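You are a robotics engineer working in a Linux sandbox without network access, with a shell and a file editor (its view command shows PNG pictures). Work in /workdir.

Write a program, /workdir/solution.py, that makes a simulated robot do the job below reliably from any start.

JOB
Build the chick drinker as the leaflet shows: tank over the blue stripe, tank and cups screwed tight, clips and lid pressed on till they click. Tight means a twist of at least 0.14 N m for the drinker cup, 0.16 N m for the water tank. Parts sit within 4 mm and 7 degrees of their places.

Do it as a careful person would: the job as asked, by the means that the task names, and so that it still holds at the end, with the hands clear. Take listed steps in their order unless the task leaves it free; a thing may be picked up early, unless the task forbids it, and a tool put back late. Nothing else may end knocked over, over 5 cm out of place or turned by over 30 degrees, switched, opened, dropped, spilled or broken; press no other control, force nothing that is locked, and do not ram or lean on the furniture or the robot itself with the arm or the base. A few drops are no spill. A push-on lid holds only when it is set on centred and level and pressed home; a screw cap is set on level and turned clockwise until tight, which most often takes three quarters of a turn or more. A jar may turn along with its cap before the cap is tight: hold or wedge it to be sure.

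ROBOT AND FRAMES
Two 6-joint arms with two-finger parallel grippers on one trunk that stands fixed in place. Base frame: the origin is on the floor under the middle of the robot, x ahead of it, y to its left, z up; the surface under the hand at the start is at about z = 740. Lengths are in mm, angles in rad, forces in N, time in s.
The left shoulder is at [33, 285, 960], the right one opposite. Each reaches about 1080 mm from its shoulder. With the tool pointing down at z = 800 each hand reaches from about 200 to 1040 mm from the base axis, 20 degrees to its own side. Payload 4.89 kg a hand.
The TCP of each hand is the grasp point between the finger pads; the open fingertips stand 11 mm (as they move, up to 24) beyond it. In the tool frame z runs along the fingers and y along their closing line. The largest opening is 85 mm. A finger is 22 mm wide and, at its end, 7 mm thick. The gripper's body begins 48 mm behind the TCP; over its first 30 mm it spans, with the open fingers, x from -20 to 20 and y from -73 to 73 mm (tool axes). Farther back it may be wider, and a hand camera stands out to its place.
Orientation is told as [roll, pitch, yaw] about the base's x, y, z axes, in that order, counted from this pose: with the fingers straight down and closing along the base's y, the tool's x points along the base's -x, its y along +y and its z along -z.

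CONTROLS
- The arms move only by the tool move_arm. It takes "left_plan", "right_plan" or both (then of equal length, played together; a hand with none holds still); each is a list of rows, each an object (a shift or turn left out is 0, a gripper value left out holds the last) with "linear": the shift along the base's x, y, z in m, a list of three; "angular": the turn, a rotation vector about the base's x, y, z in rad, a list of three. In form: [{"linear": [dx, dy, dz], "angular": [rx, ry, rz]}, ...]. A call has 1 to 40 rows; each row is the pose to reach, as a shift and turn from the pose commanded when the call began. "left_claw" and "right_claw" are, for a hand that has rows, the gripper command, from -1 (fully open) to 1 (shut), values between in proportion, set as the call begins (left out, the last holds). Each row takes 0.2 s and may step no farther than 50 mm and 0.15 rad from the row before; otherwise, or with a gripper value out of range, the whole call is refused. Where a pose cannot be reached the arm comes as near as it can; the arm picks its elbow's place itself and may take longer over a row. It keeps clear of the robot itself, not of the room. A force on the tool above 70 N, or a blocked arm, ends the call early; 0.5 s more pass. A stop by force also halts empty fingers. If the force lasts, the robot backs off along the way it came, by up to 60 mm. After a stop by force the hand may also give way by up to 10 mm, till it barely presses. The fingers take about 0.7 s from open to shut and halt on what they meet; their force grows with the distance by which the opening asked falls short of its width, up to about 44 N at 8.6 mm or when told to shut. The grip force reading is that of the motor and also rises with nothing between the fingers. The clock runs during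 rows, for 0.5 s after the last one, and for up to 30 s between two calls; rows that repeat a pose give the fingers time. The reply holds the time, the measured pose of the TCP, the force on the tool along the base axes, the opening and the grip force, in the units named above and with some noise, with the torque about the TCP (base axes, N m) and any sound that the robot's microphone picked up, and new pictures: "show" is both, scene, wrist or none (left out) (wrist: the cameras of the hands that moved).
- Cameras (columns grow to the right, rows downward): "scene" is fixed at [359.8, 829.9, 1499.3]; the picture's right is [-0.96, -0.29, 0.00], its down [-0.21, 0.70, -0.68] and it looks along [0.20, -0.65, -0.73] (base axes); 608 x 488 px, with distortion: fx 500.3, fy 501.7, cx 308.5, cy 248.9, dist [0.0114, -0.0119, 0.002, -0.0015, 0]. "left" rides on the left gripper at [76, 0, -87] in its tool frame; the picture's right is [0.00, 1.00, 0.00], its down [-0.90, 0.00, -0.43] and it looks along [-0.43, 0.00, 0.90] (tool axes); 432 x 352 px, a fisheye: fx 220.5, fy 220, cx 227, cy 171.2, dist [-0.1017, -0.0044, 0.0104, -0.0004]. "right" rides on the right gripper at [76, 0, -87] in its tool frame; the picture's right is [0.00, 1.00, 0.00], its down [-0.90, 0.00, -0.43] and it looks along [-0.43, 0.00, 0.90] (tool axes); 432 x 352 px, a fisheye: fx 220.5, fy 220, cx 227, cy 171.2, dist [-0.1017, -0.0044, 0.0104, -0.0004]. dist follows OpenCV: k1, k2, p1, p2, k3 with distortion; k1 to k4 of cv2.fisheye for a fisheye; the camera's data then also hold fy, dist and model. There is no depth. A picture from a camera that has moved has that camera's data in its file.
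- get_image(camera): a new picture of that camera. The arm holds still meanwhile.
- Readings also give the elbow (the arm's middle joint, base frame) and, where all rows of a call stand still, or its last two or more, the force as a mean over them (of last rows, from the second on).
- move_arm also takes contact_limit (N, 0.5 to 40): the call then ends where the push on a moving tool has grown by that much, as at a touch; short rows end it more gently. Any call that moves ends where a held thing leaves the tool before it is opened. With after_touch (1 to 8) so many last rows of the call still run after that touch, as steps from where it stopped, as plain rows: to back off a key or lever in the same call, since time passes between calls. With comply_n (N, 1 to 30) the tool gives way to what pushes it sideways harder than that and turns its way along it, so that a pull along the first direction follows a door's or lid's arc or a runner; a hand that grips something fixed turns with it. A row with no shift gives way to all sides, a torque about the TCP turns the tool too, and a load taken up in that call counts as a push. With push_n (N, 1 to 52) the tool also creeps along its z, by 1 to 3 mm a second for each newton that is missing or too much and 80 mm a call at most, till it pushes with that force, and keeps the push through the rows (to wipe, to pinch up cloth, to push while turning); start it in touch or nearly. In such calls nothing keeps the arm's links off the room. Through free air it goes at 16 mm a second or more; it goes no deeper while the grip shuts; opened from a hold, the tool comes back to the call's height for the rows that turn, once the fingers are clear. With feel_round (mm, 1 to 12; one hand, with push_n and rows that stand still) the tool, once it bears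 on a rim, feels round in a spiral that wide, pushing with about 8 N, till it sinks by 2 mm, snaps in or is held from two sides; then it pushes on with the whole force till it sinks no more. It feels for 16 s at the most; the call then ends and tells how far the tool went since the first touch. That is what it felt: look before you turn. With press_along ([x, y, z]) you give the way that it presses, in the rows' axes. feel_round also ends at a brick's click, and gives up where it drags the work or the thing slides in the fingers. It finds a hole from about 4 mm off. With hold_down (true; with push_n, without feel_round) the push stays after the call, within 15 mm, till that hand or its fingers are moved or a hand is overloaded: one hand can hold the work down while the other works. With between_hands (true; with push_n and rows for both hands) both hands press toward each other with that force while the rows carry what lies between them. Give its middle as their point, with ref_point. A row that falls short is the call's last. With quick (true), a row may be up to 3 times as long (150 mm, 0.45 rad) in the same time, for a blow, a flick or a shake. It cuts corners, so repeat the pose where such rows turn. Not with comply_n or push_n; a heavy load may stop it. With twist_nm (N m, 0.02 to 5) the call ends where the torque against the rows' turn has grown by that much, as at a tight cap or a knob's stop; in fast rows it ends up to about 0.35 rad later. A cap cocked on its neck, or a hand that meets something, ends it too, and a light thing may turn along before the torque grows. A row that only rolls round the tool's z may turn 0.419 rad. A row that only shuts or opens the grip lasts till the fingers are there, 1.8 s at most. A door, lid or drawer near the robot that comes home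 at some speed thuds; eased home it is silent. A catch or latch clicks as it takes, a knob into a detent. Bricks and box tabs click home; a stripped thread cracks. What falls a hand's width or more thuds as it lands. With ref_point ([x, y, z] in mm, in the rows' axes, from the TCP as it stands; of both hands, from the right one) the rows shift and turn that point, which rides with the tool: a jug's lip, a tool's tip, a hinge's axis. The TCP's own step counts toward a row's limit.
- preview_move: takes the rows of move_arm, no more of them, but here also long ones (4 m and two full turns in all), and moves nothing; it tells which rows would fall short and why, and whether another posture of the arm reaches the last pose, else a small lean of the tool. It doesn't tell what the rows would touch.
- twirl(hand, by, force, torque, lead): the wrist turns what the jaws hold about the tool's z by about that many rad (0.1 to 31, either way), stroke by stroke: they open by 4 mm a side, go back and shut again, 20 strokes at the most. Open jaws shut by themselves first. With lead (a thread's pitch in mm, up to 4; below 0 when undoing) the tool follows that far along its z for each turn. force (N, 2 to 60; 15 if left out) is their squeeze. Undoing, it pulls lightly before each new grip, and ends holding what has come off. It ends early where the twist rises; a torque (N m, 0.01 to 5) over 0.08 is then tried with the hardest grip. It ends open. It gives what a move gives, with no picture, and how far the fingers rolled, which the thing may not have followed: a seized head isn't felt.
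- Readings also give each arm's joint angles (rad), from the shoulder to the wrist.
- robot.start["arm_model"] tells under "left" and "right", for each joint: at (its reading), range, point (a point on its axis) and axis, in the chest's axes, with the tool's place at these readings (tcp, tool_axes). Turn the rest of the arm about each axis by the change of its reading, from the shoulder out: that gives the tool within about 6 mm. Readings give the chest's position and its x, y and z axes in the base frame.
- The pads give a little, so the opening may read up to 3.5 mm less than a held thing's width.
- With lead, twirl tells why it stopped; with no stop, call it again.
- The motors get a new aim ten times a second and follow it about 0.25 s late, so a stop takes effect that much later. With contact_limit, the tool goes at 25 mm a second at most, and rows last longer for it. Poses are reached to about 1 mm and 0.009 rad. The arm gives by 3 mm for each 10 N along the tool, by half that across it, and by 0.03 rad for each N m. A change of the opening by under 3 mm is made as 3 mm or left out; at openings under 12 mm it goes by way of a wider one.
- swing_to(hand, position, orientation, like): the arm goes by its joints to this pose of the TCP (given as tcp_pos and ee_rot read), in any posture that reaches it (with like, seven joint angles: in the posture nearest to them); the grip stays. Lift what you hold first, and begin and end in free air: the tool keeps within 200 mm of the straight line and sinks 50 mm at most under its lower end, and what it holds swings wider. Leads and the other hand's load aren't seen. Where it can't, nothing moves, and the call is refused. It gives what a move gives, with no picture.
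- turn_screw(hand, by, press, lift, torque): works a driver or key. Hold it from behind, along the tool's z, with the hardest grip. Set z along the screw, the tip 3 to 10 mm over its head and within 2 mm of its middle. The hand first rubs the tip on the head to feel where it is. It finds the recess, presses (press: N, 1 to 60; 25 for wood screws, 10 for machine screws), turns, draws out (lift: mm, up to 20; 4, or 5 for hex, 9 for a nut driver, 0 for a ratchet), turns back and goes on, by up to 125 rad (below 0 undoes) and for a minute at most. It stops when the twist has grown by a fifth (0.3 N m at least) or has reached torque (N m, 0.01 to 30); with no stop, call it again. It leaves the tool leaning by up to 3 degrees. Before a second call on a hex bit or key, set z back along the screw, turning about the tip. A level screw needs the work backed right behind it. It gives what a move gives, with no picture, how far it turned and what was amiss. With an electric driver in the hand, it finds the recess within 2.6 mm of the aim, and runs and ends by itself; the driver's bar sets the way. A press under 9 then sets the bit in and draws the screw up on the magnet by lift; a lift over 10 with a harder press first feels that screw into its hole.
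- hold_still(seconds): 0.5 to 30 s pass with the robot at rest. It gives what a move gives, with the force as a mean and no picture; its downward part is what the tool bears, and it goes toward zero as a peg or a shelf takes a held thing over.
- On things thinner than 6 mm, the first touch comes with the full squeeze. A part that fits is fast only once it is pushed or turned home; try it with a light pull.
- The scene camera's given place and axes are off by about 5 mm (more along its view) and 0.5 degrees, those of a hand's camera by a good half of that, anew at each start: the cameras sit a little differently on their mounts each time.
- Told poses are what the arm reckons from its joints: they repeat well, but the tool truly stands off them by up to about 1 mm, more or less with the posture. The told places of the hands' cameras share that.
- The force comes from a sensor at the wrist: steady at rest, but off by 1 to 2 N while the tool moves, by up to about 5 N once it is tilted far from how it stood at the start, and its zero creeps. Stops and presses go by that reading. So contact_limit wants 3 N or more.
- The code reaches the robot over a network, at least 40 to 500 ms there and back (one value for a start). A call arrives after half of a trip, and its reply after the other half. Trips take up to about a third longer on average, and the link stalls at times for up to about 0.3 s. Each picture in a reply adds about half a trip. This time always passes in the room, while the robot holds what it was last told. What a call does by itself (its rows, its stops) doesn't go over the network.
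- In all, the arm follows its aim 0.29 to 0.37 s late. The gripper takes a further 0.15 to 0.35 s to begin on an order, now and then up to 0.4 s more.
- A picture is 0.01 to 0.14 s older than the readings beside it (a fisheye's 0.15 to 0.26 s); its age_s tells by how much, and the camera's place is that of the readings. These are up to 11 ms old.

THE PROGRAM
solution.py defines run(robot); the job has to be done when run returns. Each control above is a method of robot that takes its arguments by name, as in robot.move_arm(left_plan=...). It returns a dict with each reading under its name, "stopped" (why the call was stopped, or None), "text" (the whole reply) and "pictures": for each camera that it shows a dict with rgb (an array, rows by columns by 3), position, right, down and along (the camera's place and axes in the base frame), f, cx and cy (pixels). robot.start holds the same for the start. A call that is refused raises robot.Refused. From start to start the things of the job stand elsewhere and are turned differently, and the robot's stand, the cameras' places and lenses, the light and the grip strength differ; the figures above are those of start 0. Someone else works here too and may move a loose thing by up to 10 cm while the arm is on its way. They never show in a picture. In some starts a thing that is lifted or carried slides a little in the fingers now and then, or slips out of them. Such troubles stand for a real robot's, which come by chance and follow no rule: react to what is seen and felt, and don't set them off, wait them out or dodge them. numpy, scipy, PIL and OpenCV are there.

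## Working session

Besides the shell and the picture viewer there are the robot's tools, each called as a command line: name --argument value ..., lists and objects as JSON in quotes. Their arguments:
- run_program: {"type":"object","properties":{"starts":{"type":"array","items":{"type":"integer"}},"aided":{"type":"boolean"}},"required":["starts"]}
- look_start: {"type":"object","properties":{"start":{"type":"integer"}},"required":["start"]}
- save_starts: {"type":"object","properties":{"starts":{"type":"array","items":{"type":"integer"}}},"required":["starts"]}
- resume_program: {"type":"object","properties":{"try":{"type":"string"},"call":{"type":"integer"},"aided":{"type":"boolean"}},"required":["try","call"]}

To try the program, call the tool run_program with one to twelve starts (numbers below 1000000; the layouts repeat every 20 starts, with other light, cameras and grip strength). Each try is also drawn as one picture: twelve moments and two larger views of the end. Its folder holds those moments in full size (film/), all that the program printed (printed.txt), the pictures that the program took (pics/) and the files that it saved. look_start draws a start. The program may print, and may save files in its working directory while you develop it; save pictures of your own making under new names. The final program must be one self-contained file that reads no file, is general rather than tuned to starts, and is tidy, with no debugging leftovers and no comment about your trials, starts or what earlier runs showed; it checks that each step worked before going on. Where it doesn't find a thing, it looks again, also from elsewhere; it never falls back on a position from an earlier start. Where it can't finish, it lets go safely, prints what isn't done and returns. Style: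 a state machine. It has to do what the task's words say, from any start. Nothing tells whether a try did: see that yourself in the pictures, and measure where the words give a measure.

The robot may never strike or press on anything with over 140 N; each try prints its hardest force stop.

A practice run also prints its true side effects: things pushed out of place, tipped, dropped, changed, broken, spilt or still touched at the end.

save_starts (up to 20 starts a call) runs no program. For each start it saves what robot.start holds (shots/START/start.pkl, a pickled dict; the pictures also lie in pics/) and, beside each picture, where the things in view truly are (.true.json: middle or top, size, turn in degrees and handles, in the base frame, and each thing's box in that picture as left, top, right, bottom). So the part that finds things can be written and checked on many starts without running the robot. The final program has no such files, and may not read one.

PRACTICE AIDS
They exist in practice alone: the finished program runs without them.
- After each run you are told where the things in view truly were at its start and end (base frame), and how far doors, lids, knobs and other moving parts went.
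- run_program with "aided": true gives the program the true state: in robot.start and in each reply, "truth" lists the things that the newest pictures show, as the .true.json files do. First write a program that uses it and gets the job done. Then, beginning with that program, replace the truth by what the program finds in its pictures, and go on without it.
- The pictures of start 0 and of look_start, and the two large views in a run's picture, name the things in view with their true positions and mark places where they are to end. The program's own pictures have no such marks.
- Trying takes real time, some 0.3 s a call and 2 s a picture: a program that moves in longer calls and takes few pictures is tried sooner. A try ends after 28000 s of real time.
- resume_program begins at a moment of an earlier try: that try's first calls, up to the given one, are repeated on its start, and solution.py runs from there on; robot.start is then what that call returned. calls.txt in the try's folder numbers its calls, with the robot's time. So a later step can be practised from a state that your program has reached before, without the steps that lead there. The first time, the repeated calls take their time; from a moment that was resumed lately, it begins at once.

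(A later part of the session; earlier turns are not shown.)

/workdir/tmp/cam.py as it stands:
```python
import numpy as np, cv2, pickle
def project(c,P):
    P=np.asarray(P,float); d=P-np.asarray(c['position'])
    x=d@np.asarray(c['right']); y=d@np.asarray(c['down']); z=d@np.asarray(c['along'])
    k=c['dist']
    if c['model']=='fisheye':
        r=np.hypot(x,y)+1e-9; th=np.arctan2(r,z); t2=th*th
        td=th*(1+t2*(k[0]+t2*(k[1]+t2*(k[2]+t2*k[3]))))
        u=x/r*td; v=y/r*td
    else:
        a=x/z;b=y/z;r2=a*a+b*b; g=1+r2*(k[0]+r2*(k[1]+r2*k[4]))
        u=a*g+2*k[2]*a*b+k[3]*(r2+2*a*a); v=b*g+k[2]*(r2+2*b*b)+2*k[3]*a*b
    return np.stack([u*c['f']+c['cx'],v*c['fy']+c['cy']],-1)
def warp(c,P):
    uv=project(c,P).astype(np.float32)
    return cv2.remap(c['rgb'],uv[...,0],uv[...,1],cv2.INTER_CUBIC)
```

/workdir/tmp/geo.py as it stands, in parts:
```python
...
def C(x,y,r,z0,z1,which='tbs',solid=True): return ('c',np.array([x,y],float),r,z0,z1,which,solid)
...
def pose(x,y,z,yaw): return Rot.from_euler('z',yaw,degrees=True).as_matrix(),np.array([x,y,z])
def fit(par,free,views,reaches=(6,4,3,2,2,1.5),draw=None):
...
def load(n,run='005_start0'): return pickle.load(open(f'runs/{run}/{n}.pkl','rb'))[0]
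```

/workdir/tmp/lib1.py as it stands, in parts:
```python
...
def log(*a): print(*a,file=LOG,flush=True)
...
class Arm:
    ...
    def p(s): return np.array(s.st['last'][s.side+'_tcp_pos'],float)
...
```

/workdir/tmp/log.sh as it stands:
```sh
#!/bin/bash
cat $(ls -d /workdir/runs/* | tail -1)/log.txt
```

run_program --starts '[21,23,25,30]' --aided true

```text
start 21: the program ran to its end; ended at 239 s after 149 calls; force stops 0; side effects: none; picture: runs/013_start21/film.png
truly, at the start (base frame, mm): square pipe middle [649.0, 100.0, 755.0], turned -89.0 degrees; end plug middle [535.0, 203.0, 752.0], turned 71.0 degrees; end plug middle [779.0, 428.0, 752.0], turned -23.0 degrees; cup float middle [494.0, -205.0, 761.0], turned 80.0 degrees; cup float middle [846.0, -56.0, 761.0], turned 37.0 degrees; cup float middle [588.0, -56.0, 761.0], turned 94.0 degrees; tank strainer middle [760.0, -126.0, 760.0], turned 107.0 degrees; saddle clip middle [833.0, 375.0, 749.0], turned -12.0 degrees; saddle clip middle [695.0, 508.0, 749.0], turned -103.0 degrees; drinker cup middle [520.0, 89.0, 759.0], turned -37.0 degrees; drinker cup middle [752.0, -276.0, 759.0], turned 145.0 degrees; drinker cup middle [840.0, -207.0, 759.0], turned 89.0 degrees; water tank middle [761.0, -26.0, 810.0], turned 46.0 degrees; tank lid middle [596.0, 374.0, 754.0], turned -142.0 degrees; drinker stand middle [735.0, 180.0, 779.0], turned -90.0 degrees; leaflet middle [1018.0, 186.0, 873.0], turned -97.0 degrees
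truly, at the end (base frame, mm): square pipe middle [650.0, 100.0, 755.0], turned -89.0 degrees; end plug middle [535.0, 204.0, 752.0], turned 71.0 degrees; end plug middle [779.0, 428.0, 752.0], turned -23.0 degrees; cup float middle [494.0, -205.0, 761.0], turned 80.0 degrees; cup float middle [846.0, -56.0, 761.0], turned 37.0 degrees; cup float middle [588.0, -57.0, 761.0], turned 94.0 degrees; tank strainer middle [761.0, -125.0, 760.0], turned 107.0 degrees; saddle clip middle [833.0, 375.0, 749.0], turned -12.0 degrees; saddle clip middle [695.0, 509.0, 749.0], turned -103.0 degrees; drinker cup middle [520.0, 88.0, 759.0], turned -37.0 degrees; drinker cup middle [752.0, -276.0, 759.0], turned 145.0 degrees; drinker cup middle [840.0, -207.0, 759.0], turned 89.0 degrees; water tank middle [761.0, -26.0, 810.0], turned 46.0 degrees; tank lid middle [596.0, 374.0, 754.0], turned -142.0 degrees

start 23: the program ran to its end; ended at 261 s after 162 calls; force stops 1, the hardest at 112 N; side effects: none; picture: runs/013_start23/film.png
truly, at the start (base frame, mm): square pipe middle [628.0, 328.0, 755.0], turned -97.0 degrees; end plug middle [491.0, 459.0, 752.0], turned 96.0 degrees; end plug middle [635.0, 540.0, 752.0], turned -120.0 degrees; cup float middle [703.0, -102.0, 761.0], turned 175.0 degrees; cup float middle [885.0, 19.0, 761.0], turned 137.0 degrees; cup float middle [901.0, -180.0, 761.0], turned 172.0 degrees; tank strainer middle [582.0, 75.0, 760.0], turned -58.0 degrees; saddle clip middle [542.0, 296.0, 749.0], turned 94.0 degrees; saddle clip middle [698.0, 643.0, 749.0], turned -9.0 degrees; drinker cup middle [677.0, -34.0, 759.0], turned -141.0 degrees; drinker cup middle [771.0, -155.0, 759.0], turned -141.0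 degrees; drinker cup middle [739.0, -277.0, 759.0], turned -178.0 degrees; water tank middle [787.0, -72.0, 810.0], turned 103.0 degrees; tank lid middle [754.0, 492.0, 754.0], turned 170.0 degrees; drinker stand middle [735.0, 230.0, 779.0], turned -90.0 degrees
truly, at the end (base frame, mm): square pipe middle [628.0, 328.0, 755.0], turned -97.0 degrees; end plug middle [491.0, 459.0, 752.0], turned 96.0 degrees; end plug middle [635.0, 540.0, 752.0], turned -120.0 degrees; cup float middle [704.0, -102.0, 761.0], turned 174.0 degrees; cup float middle [885.0, 19.0, 761.0], turned 137.0 degrees; cup float middle [901.0, -180.0, 761.0], turned 172.0 degrees; tank strainer middle [582.0, 75.0, 760.0], turned -58.0 degrees; saddle clip middle [542.0, 296.0, 749.0], turned 94.0 degrees; saddle clip middle [698.0, 643.0, 749.0], turned -9.0 degrees; drinker cup middle [677.0, -33.0, 759.0], turned -140.0 degrees; drinker cup middle [773.0, -164.0, 759.0], turned -149.0 degrees; drinker cup middle [740.0, -277.0, 759.0], turned -178.0 degrees; water tank middle [788.0, -69.0, 810.0], turned 102.0 degrees; tank lid middle [754.0, 491.0, 754.0], turned 170.0 degrees; forked post middle [725.0, -820.0, 815.0], turned -90.0 degrees

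start 25: the program ran to its end; ended at 286 s after 162 calls; force stops 0; side effects: none; picture: runs/013_start25/film.png
truly, at the start (base frame, mm): square pipe middle [445.0, 59.0, 755.0], turned 107.0 degrees; end plug middle [469.0, 385.0, 752.0], turned -147.0 degrees; end plug middle [537.0, 297.0, 752.0], turned 81.0 degrees; cup float middle [585.0, -109.0, 761.0], turned -55.0 degrees; cup float middle [670.0, 24.0, 761.0], turned -73.0 degrees; cup float middle [666.0, -213.0, 761.0], turned 36.0 degrees; tank strainer middle [812.0, -95.0, 760.0], turned 24.0 degrees; saddle clip middle [580.0, 470.0, 749.0], turned -24.0 degrees; saddle clip middle [591.0, 385.0, 749.0], turned -44.0 degrees; drinker cup middle [979.0, -105.0, 759.0], turned -15.0 degrees; drinker cup middle [490.0, -239.0, 759.0], turned 133.0 degrees; drinker cup middle [590.0, 192.0, 759.0], turned 86.0 degrees; water tank middle [703.0, -53.0, 810.0], turned 158.0 degrees; tank lid middle [715.0, 523.0, 754.0], turned 159.0 degrees; drinker stand middle [685.0, 230.0, 779.0], turned -90.0 degrees; leaflet middle [918.0, 188.0, 873.0], turned -89.0 degrees
truly, at the end (base frame, mm): square pipe middle [445.0, 59.0, 755.0], turned 107.0 degrees; end plug middle [469.0, 385.0, 752.0], turned -147.0 degrees; end plug middle [537.0, 297.0, 752.0], turned 81.0 degrees; cup float middle [586.0, -110.0, 761.0], turned -54.0 degrees; cup float middle [671.0, 23.0, 761.0], turned -74.0 degrees; cup float middle [666.0, -214.0, 761.0], turned 49.0 degrees; tank strainer middle [812.0, -95.0, 760.0], turned 24.0 degrees; saddle clip middle [580.0, 471.0, 749.0], turned -24.0 degrees; saddle clip middle [591.0, 384.0, 749.0], turned -44.0 degrees; drinker cup middle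 [979.0, -105.0, 759.0], turned -15.0 degrees; drinker cup middle [490.0, -240.0, 759.0], turned 134.0 degrees; drinker cup middle [590.0, 192.0, 759.0], turned 86.0 degrees; water tank middle [703.0, -53.0, 810.0], turned 158.0 degrees; tank lid middle [716.0, 523.0, 754.0], turned 159.0 degrees; forked post middle [675.0, -820.0, 815.0], turned -90.0 degrees

start 30: the program ran to its end; ended at 237 s after 136 calls; force stops 0; side effects: none; picture: runs/013_start30/film.png
truly, at the start (base frame, mm): square pipe middle [500.0, 198.0, 755.0], turned -155.0 degrees; end plug middle [816.0, 387.0, 752.0], turned -91.0 degrees; end plug middle [584.0, 451.0, 752.0], turned -126.0 degrees; cup float middle [829.0, 158.0, 761.0], turned -28.0 degrees; cup float middle [893.0, 11.0, 761.0], turned 114.0 degrees; cup float middle [822.0, -97.0, 761.0], turned 94.0 degrees; tank strainer middle [733.0, -225.0, 760.0], turned -141.0 degrees; saddle clip middle [630.0, 526.0, 749.0], turned -25.0 degrees; saddle clip middle [688.0, 423.0, 749.0], turned -166.0 degrees; drinker cup middle [522.0, 49.0, 759.0], turned 78.0 degrees; drinker cup middle [758.0, -98.0, 759.0], turned 77.0 degrees; drinker cup middle [493.0, -70.0, 759.0], turned -163.0 degrees; water tank middle [633.0, -280.0, 810.0], turned 169.0 degrees; tank lid middle [713.0, 589.0, 754.0], turned -177.0 degrees; drinker stand middle [735.0, 180.0, 779.0], turned -90.0 degrees
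truly, at the end (base frame, mm): square pipe middle [500.0, 198.0, 755.0], turned -155.0 degrees; end plug middle [816.0, 387.0, 752.0], turned -91.0 degrees; end plug middle [584.0, 452.0, 752.0], turned -126.0 degrees; cup float middle [829.0, 158.0, 761.0], turned -28.0 degrees; cup float middle [893.0, 11.0, 761.0], turned 114.0 degrees; cup float middle [822.0, -97.0, 761.0], turned 94.0 degrees; tank strainer middle [733.0, -224.0, 760.0], turned -140.0 degrees; saddle clip middle [631.0, 527.0, 749.0], turned -25.0 degrees; saddle clip middle [688.0, 423.0, 749.0], turned -166.0 degrees; drinker cup middle [521.0, 49.0, 759.0], turned 77.0 degrees; drinker cup middle [758.0, -98.0, 759.0], turned 76.0 degrees; drinker cup middle [492.0, -70.0, 759.0], turned -163.0 degrees; water tank middle [633.0, -280.0, 810.0], turned 169.0 degrees; tank lid middle [713.0, 590.0, 754.0], turned -177.0 degrees
```

```bash
cd /workdir; for d in $(ls -d runs/* | tail -4); do echo == $d; cut -c1-330 $d/log.txt | grep -B1 -v '^--' | grep -v '^--$'; grep -c '^--' $d/log.txt; done
```

```text
== runs/013_start21
11
== runs/013_start23
-- saddle clip [542. 296. 749.] 94.0 44.8 29.5
  ! [441.6, 396.1, 936.1] [0.0, -0.003, -1.501] F [0.6, -0.2, -0.2] T [0.04, 0.09, 0.02] w 44.8 29.8 |  | []
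      [-0.4  0.4 -1.4] [441.0, 397.0, 919.0] 94.0 0 [14.0, 45.0, 19.0] [442. 396. 936.]
-- drinker cup [ 771. -155.  759.] -141.0 0.0 20.3
  ! [771.0, -155.4, 949.2] [0.131, -0.056, 0.01] F [-0.2, 0.2, -0.5] T [-0.04, -0.02, -0.01] w 0.0 20.1 |  | ['stops so far: 1, the hardest at 112 N']
      [   7.8    1.9 -108.5] [771.0, -155.0, 759.0] -141.0 0 [50.0, 50.0, 38.0] [ 771. -155.  950.]
  ! [670.5, -255.2, 949.6] [0.133, -0.058, 0.01] F [0.7, 0.2, -0.2] T [-0.05, 0.14, 0.01] w 0.0 20.7 |  | ['stops so far: 1, the hardest at 112 N']
      [  76.3  -20.3 -108.9] [739.0, -277.0, 759.0] -178.0 0 [50.0, 50.0, 38.0] [ 671. -255.  950.]
  ! [670.9, -104.6, 949.5] [0.127, -0.054, 0.01] F [0.2, -0.2, 0.4] T [0.01, 0.04, 0.01] w 0.0 19.7 |  | ['stops so far: 1, the hardest at 112 N']
      [  13.9   73.1 -108.8] [677.0, -33.0, 759.0] -140.0 0 [50.0, 50.0, 38.0] [ 671. -105.  950.]
  ! [770.8, -154.7, 950.1] [0.133, -0.053, 0.01] F [-0.7, 0.2, 0.1] T [-0.05, -0.09, -0.02] w 0.0 20.3 |  | ['stops so far: 1, the hardest at 112 N']
      [   8.     1.2 -109.4] [771.0, -155.0, 759.0] -141.0 0 [50.0, 50.0, 38.0] [ 771. -155.  950.]
  ! [771.1, -154.6, 795.0] [0.131, -0.054, 0.01] F [-0.1, 0.6, 0.4] T [-0.14, 0.0, 0.0] w 0.0 19.8 |  | ['stops so far: 1, the hardest at 112 N']
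      [ 7.7  1.1 45.7] [771.0, -155.0, 759.0] -141.0 0 [50.0, 50.0, 38.0] [ 771. -155.  795.]
12
== runs/013_start25
12
== runs/013_start30
10
```

```bash
cd /workdir
cat > tmp/col.py <<'E'
import sys,json; sys.path.insert(0,'tmp')
from cam import *
from collections import defaultdict
D=defaultdict(list)
for s in range(20):
    d=pickle.load(open(f'shots/{s}/start.pkl','rb'))
    for side in('left','right'):
        c=d['pictures'][side]; im=cv2.GaussianBlur(c['rgb'].astype(np.float32),(0,0),0.8)+4
        a=np.log(im[...,0]/im[...,1]); b=np.log(im[...,2]/im[...,1]); l=np.log(im[...,1])
        m=(a>0.1)&(a<0.7)&(b<-0.2)&(l>3.3); m[200:]=0
        t=np.array([np.median(x[m]) for x in (a,b,l)]); D['table abs'].append(t)
        F=np.stack([a,b,l],-1)-t
        D['table'].extend(F[m][::200])
        for th in json.load(open(f'shots/{s}/pics/000_{side}.true.json'))['things']:
            P=np.array(th['centre']); n=th['name']
            if n=='drinker stand': P[2]=780
            if n in('square pipe','end plug','saddle clip'): P[2]+=6
            u,v=project(c,P)
            if 10<v<200 and 50<u<400: D[n].append(F[int(round(v)),int(round(u))])
        for u,v in((227,320),(130,290)): D['gripper'].append(F[v,u])
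np.set_printoptions(precision=2,suppress=True,linewidth=200)
for k,v in D.items(): print(k,len(v),np.percentile(v,[2,15,50,85,98],axis=0).T.tolist().__repr__()[:0],*[np.percentile(np.array(v)[:,i],[2,15,50,85,98]) for i in range(3)])
ims=[pickle.load(open(f'shots/{s}/start.pkl','rb'))['pictures'][c]['rgb'][:260,:,::-1] for s,c in((3,'left'),(5,'left'),(6,'left'),(7,'left'),(9,'left'),(13,'right'),(14,'left'),(17,'left'),(18,'right'))]
cv2.imwrite('tmp/c.png',np.vstack([np.hstack(ims[i:i+3]) for i in(0,3,6)]))
E
python3 tmp/col.py
```

```text
table abs 40  [0.19 0.25 0.28 0.33 0.4 ] [-0.59 -0.54 -0.45 -0.31 -0.27] [4.12 4.17 4.26 4.42 4.55]
table 11861  [-0.13 -0.04  0.    0.04  0.08] [-0.43 -0.11 -0.    0.08  0.18] [-0.61 -0.13 -0.    0.11  0.26]
square pipe 27  [-0.3  -0.29 -0.27 -0.26 -0.23] [0.27 0.3  0.38 0.44 0.46] [0.96 1.05 1.14 1.19 1.23]
end plug 26  [-0.35 -0.34 -0.32 -0.28 -0.27] [0.34 0.36 0.4  0.5  0.54] [-0.04  0.06  0.2   0.3   0.38]
cup float 73  [-0.11 -0.1  -0.07 -0.04 -0.01] [-2.53 -2.3  -1.65 -0.85 -0.5 ] [0.2  0.47 0.66 0.82 0.94]
tank strainer 15  [-1.97 -1.76 -1.54 -1.07 -1.01] [-1.24 -0.84 -0.49 -0.24 -0.22] [-1.42 -1.18 -0.82 -0.08  0.1 ]
saddle clip 26  [-0.35 -0.32 -0.27 -0.18 -0.1 ] [0.19 0.24 0.36 0.44 0.48] [-0.8  -0.52 -0.42 -0.2  -0.16]
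drinker cup 50  [0.04 0.44 0.86 1.34 1.7 ] [-0.97 -0.7  -0.47 -0.13  0.14] [-1.85 -1.3  -0.83 -0.27  0.49]
water tank 11  [-0.29 -0.29 -0.28 -0.25 -0.23] [0.21 0.33 0.39 0.44 0.46] [-0.75  0.08  0.75  0.89  0.94]
tank lid 11  [-1.88 -1.55 -1.05 -0.82 -0.73] [0.79 0.82 0.92 1.03 1.11] [-0.13 -0.04  0.11  0.39  0.44]
drinker stand 13  [-0.28 -0.27 -0.26 -0.24 -0.23] [0.26 0.28 0.34 0.4  0.46] [0.52 0.55 0.6  0.63 0.66]
gripper 80  [-0.54 -0.38 -0.26 -0.15 -0.1 ] [-0.08  0.04  0.27  0.44  0.52] [-1.87 -1.38 -1.19 -0.99 -0.34]
```

View /workdir/tmp/c.png

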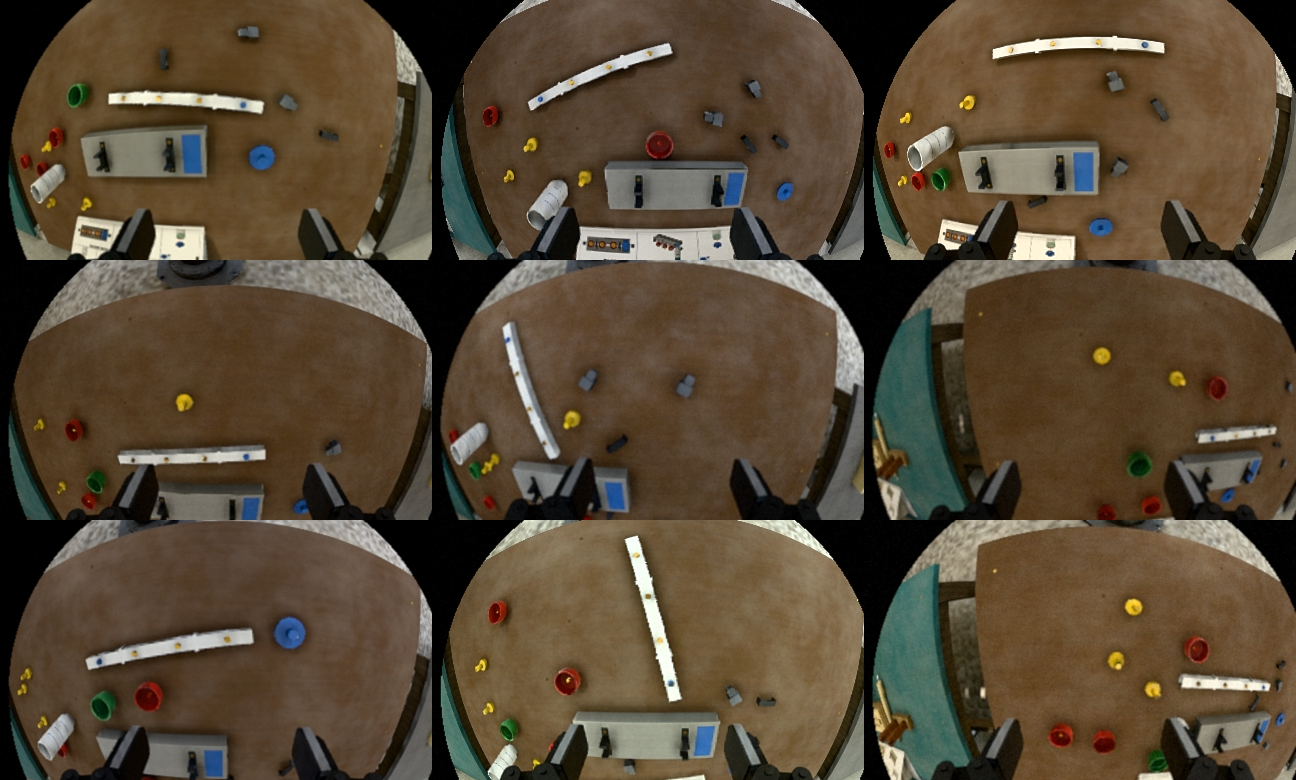

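```bash
cd /workdir; python3 - <<'E'
import pickle,cv2,numpy as np
L=[('007_start0','h_pipe2'),('007_start0','h_clip260b'),('007_start0','h_plug1b'),('009_start0','h_cup1b'),('010_start0','h_float140b'),('010_start0','h_tankb'),('010_start0','h_strb'),('010_start0','h_lidb')]
out=[]
for r,n in L:
    im=pickle.load(open(f'runs/{r}/{n}.pkl','rb'))[0]['rgb'][100:330,112:342,::-1]
    out.append(cv2.resize((255*(im/255.)**0.65).astype(np.uint8),(400,400),interpolation=cv2.INTER_CUBIC))
g=[]
for s,box in((1,(70,30,270,230)),(13,(0,120,260,380)),(16,(60,100,300,340)),(10,(50,0,250,200))):
    im=pickle.load(open(f'shots/{s}/start.pkl','rb'))['pictures']['scene']['rgb'][box[1]:box[3],box[0]:box[2],::-1]
    g.append(cv2.resize((255*(im/255.)**0.6).astype(np.uint8),(400,400),interpolation=cv2.INTER_CUBIC))
cv2.imwrite('tmp/c1.png',np.vstack([np.hstack(out[:4]),np.hstack(out[4:]),np.hstack(g)]))
E
cat > tmp/g3.py <<'E'
import sys; sys.path.insert(0,'tmp')
from geo import *
par={f'R{i}':0. for i in range(6)}
par.update(cx=710,cy=-173,cb=12,ci=22.5,cf=15,sx=774,sy=-37,sb=24,sr=23.5,si=24,fx=512,fy=47,fd=12,fs=6.5,tx=773,ty=-310,tb=12,ti=24)
def cup(p): return ([C(0,0,25,p['cb'],38,'tbs'),C(0,0,p['ci'],38,38.1,'t',False),C(0,0,12,0,p['cb'],'s')],*pose(p['cx'],p['cy'],740,0))
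def cupin(p): return ([C(0,0,25,p['cb'],38,'t',False),C(0,0,p['ci'],p['cf'],38.1,'tb',False)],*pose(p['cx'],p['cy'],740,0))
def st(p): return ([C(0,0,27,p['sb'],40,'tbs'),C(0,0,p['si'],40,40.1,'t',False),C(0,0,p['sr'],0,p['sb'],'bs')],*pose(p['sx'],p['sy'],740,0))
def fl(p): return ([C(0,0,15,0,p['fd'],'tbs'),C(0,0,p['fs'],p['fd'],42,'ts')],*pose(p['fx'],p['fy'],740,0))
def tk(p): return ([C(0,0,27,p['tb'],140,'tbs'),C(0,0,p['ti'],140,140.1,'t',False)],*pose(p['tx'],p['ty'],740,0))
V=[(load('cup0'),'R',cupin),(load('cup1'),'R',cup),(load('str0'),'R',st),(load('str1'),'R',st),(load('flo0'),'R',fl),(load('flo1'),'R',fl),(load('tank0'),'R',tk),(load('tank1'),'R',tk)]
par=fit(par,[k for k in par if k[0]=='R'],V,(7,5,4))
par=fit(par,list(par),V,(4,3,2,2),draw=70)
E
python3 tmp/g3.py
```

```text
rms 0.8620617066452203 {'R0': -3.09, 'R1': 3.15, 'R2': -2.08, 'R3': 1.01, 'R4': 0.71, 'R5': -0.5}
rms 0.21670932628374984 {'R0': -5.74, 'R1': 2.38, 'R2': -0.33, 'R3': 0.4, 'R4': 0.0, 'R5': 0.28, 'cx': 709.88, 'cy': -176.12, 'cb': 16.36, 'ci': 22.43, 'cf': 3.59, 'sx': 773.7, 'sy': -40.83, 'sb': 25.17, 'sr': 23.39, 'si': 22.87, 'fx': 512.25, 'fy': 43.2, 'fd': 12.54, 'fs': 6.24, 'tx': 773.12, 'ty': -313.91, 'tb': 14.63, 'ti': 24.04}
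```

View /workdir/tmp/c1.png

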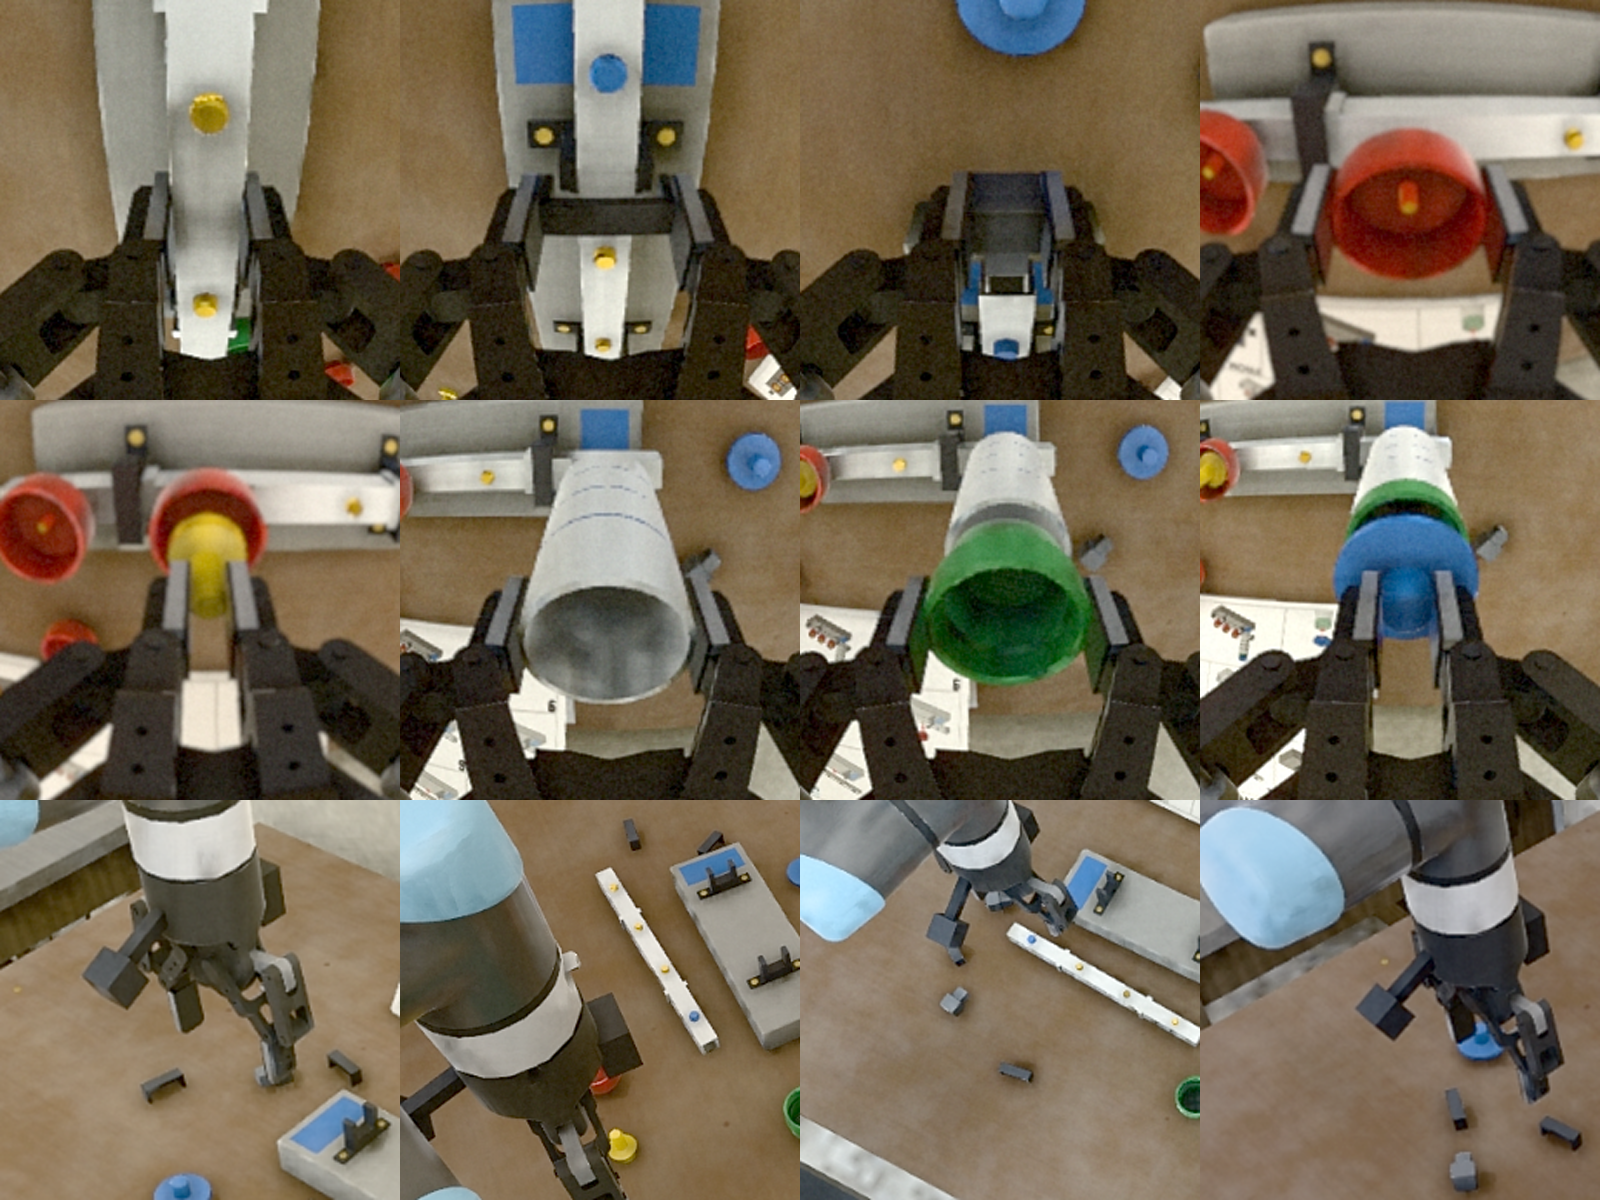

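View /workdir/tmp/c.png

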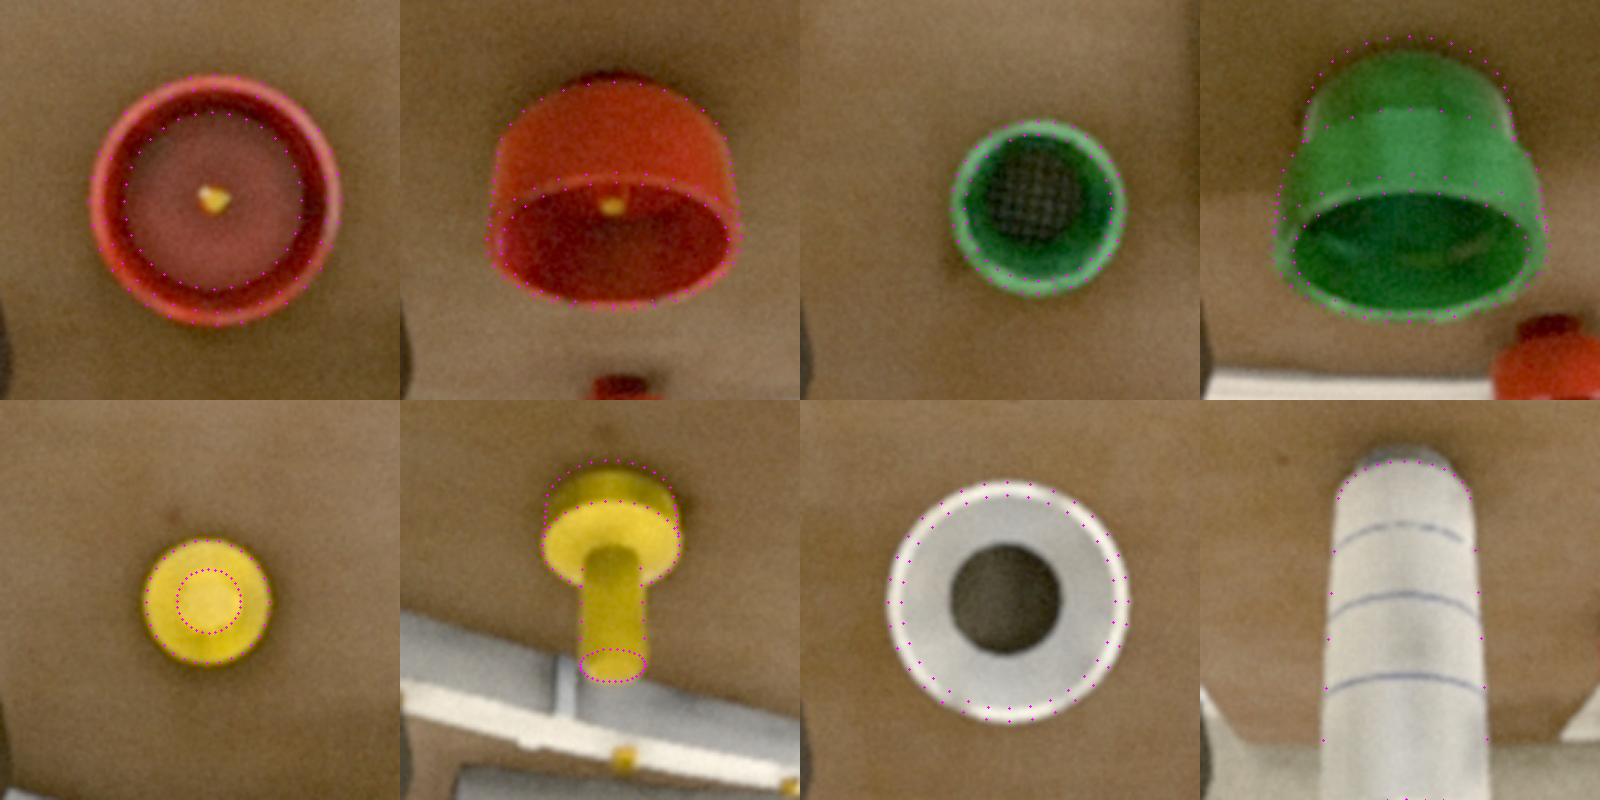

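```bash
cd /workdir && ls && cat tmp/lib1.py && cat tmp/cam.py && cat tmp/log.sh
```

```text
pics
runs
shots
solution.py
start0
tmp
import numpy as np, cv2, pickle
from scipy.spatial.transform import Rotation as Rot
R0=np.diag([-1.,1.,-1.])
def rot(r=0,p=0,y=0): return Rot.from_euler('xyz',[r,p,y]).as_matrix()@R0
CAM=np.array([76.,0,-87])
LOG=open('log.txt','w')
def log(*a): print(*a,file=LOG,flush=True)
def claw(w): return float(np.clip(1-2*w/85.3,-1,1))
def tip(w): return float(np.interp(w,[0,21,42,64,85],[23.5,23.6,21.6,17.5,11]))
def brief(r,side,tag=''):
    g=lambda k:r.get(side+'_'+k)
    extra=[l for l in r['text'].split('\n') if not l.startswith(('left_','right_','chest','clock','left joints','right joints','stopped in row'))]
    log(tag,g('tcp_pos'),g('ee_rot'),'F',g('wrist_force'),'T',g('wrist_torque'),'w',g('gripper_width'),g('grasp_force'),'|',(r['stopped'] or '')[:70],'|',extra)
class Arm:
    def __init__(s,robot,side,st):
        s.r=robot; s.side=side; s.st=st; s.sync()
    def sync(s): s.cp=s.p; s.cR=s.R
    @property
    def p(s): return np.array(s.st['last'][s.side+'_tcp_pos'],float)
    @property
    def R(s): return rot(*s.st['last'][s.side+'_ee_rot'])
    def go(s,p=None,R=None,w=None,step=45,astep=0.14,hold=0,tag=None,**kw):
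        R=s.cR if R is None else R; p=s.cp if p is None else np.array(p,float)
        d=p-s.cp; a=Rot.from_matrix(R@s.cR.T).as_rotvec()
        n=max(1,int(np.ceil(max(np.linalg.norm(d)/step,np.linalg.norm(a)/astep))))
        rows=[{'linear':(d*k/n/1000).tolist(),'angular':(a*k/n).tolist()} for k in range(1,n+1)]
        kw[s.side+'_plan']=rows+[rows[-1]]*hold
        if w is not None: kw[s.side+'_claw']=claw(w)
        r=s.r.move_arm(**kw); s.st['last']=r
        s.cp,s.cR=p,R
        if r['stopped'] or 'push_n' in kw or np.linalg.norm(s.p-p)>3: s.cp=s.p
        if Rot.from_matrix(s.R@R.T).magnitude()>0.02: s.cR=s.R
        if tag: brief(r,s.side,tag)
        return r
    def up(s,z,**kw): return s.go([s.cp[0],s.cp[1],z],**kw)
    def yaw(s,y):
        y0=s.st['last'][s.side+'_ee_rot'][2]
        if abs(y-y0)>2.5: s.go(R=rot(0,0,(y+y0)/2))
    def fly(s,p,y,w=None,z=900):
        s.up(max(z,s.cp[2])); s.yaw(y); s.go([p[0],p[1],z],rot(0,0,y),w=w); return s.go(p)
    def pic(s,name=None):
        r=s.r.get_image(camera=s.side)
        p=r['pictures'][s.side]
        if name: pickle.dump((p,r.get('truth'),s.p,s.R,s.st['last'][s.side+'_gripper_width']),open(name+'.pkl','wb'))
        s.truth=r.get('truth')
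        return p
    def tell(s,name,pic=None):
        s.pic(pic)
        for t in s.truth or []:
            if name in t['name']: log('   truth',t)
import numpy as np, cv2, pickle
def project(c,P):
    P=np.asarray(P,float); d=P-np.asarray(c['position'])
    x=d@np.asarray(c['right']); y=d@np.asarray(c['down']); z=d@np.asarray(c['along'])
    k=c['dist']
    if c['model']=='fisheye':
        r=np.hypot(x,y)+1e-9; th=np.arctan2(r,z); t2=th*th
        td=th*(1+t2*(k[0]+t2*(k[1]+t2*(k[2]+t2*k[3]))))
        u=x/r*td; v=y/r*td
    else:
        a=x/z;b=y/z;r2=a*a+b*b; g=1+r2*(k[0]+r2*(k[1]+r2*k[4]))
        u=a*g+2*k[2]*a*b+k[3]*(r2+2*a*a); v=b*g+k[2]*(r2+2*b*b)+2*k[3]*a*b
    return np.stack([u*c['f']+c['cx'],v*c['fy']+c['cy']],-1)
def warp(c,P):
    uv=project(c,P).astype(np.float32)
    return cv2.remap(c['rgb'],uv[...,0],uv[...,1],cv2.INTER_CUBIC)
#!/bin/bash
cat $(ls -d /workdir/runs/* | tail -1)/log.txt
```

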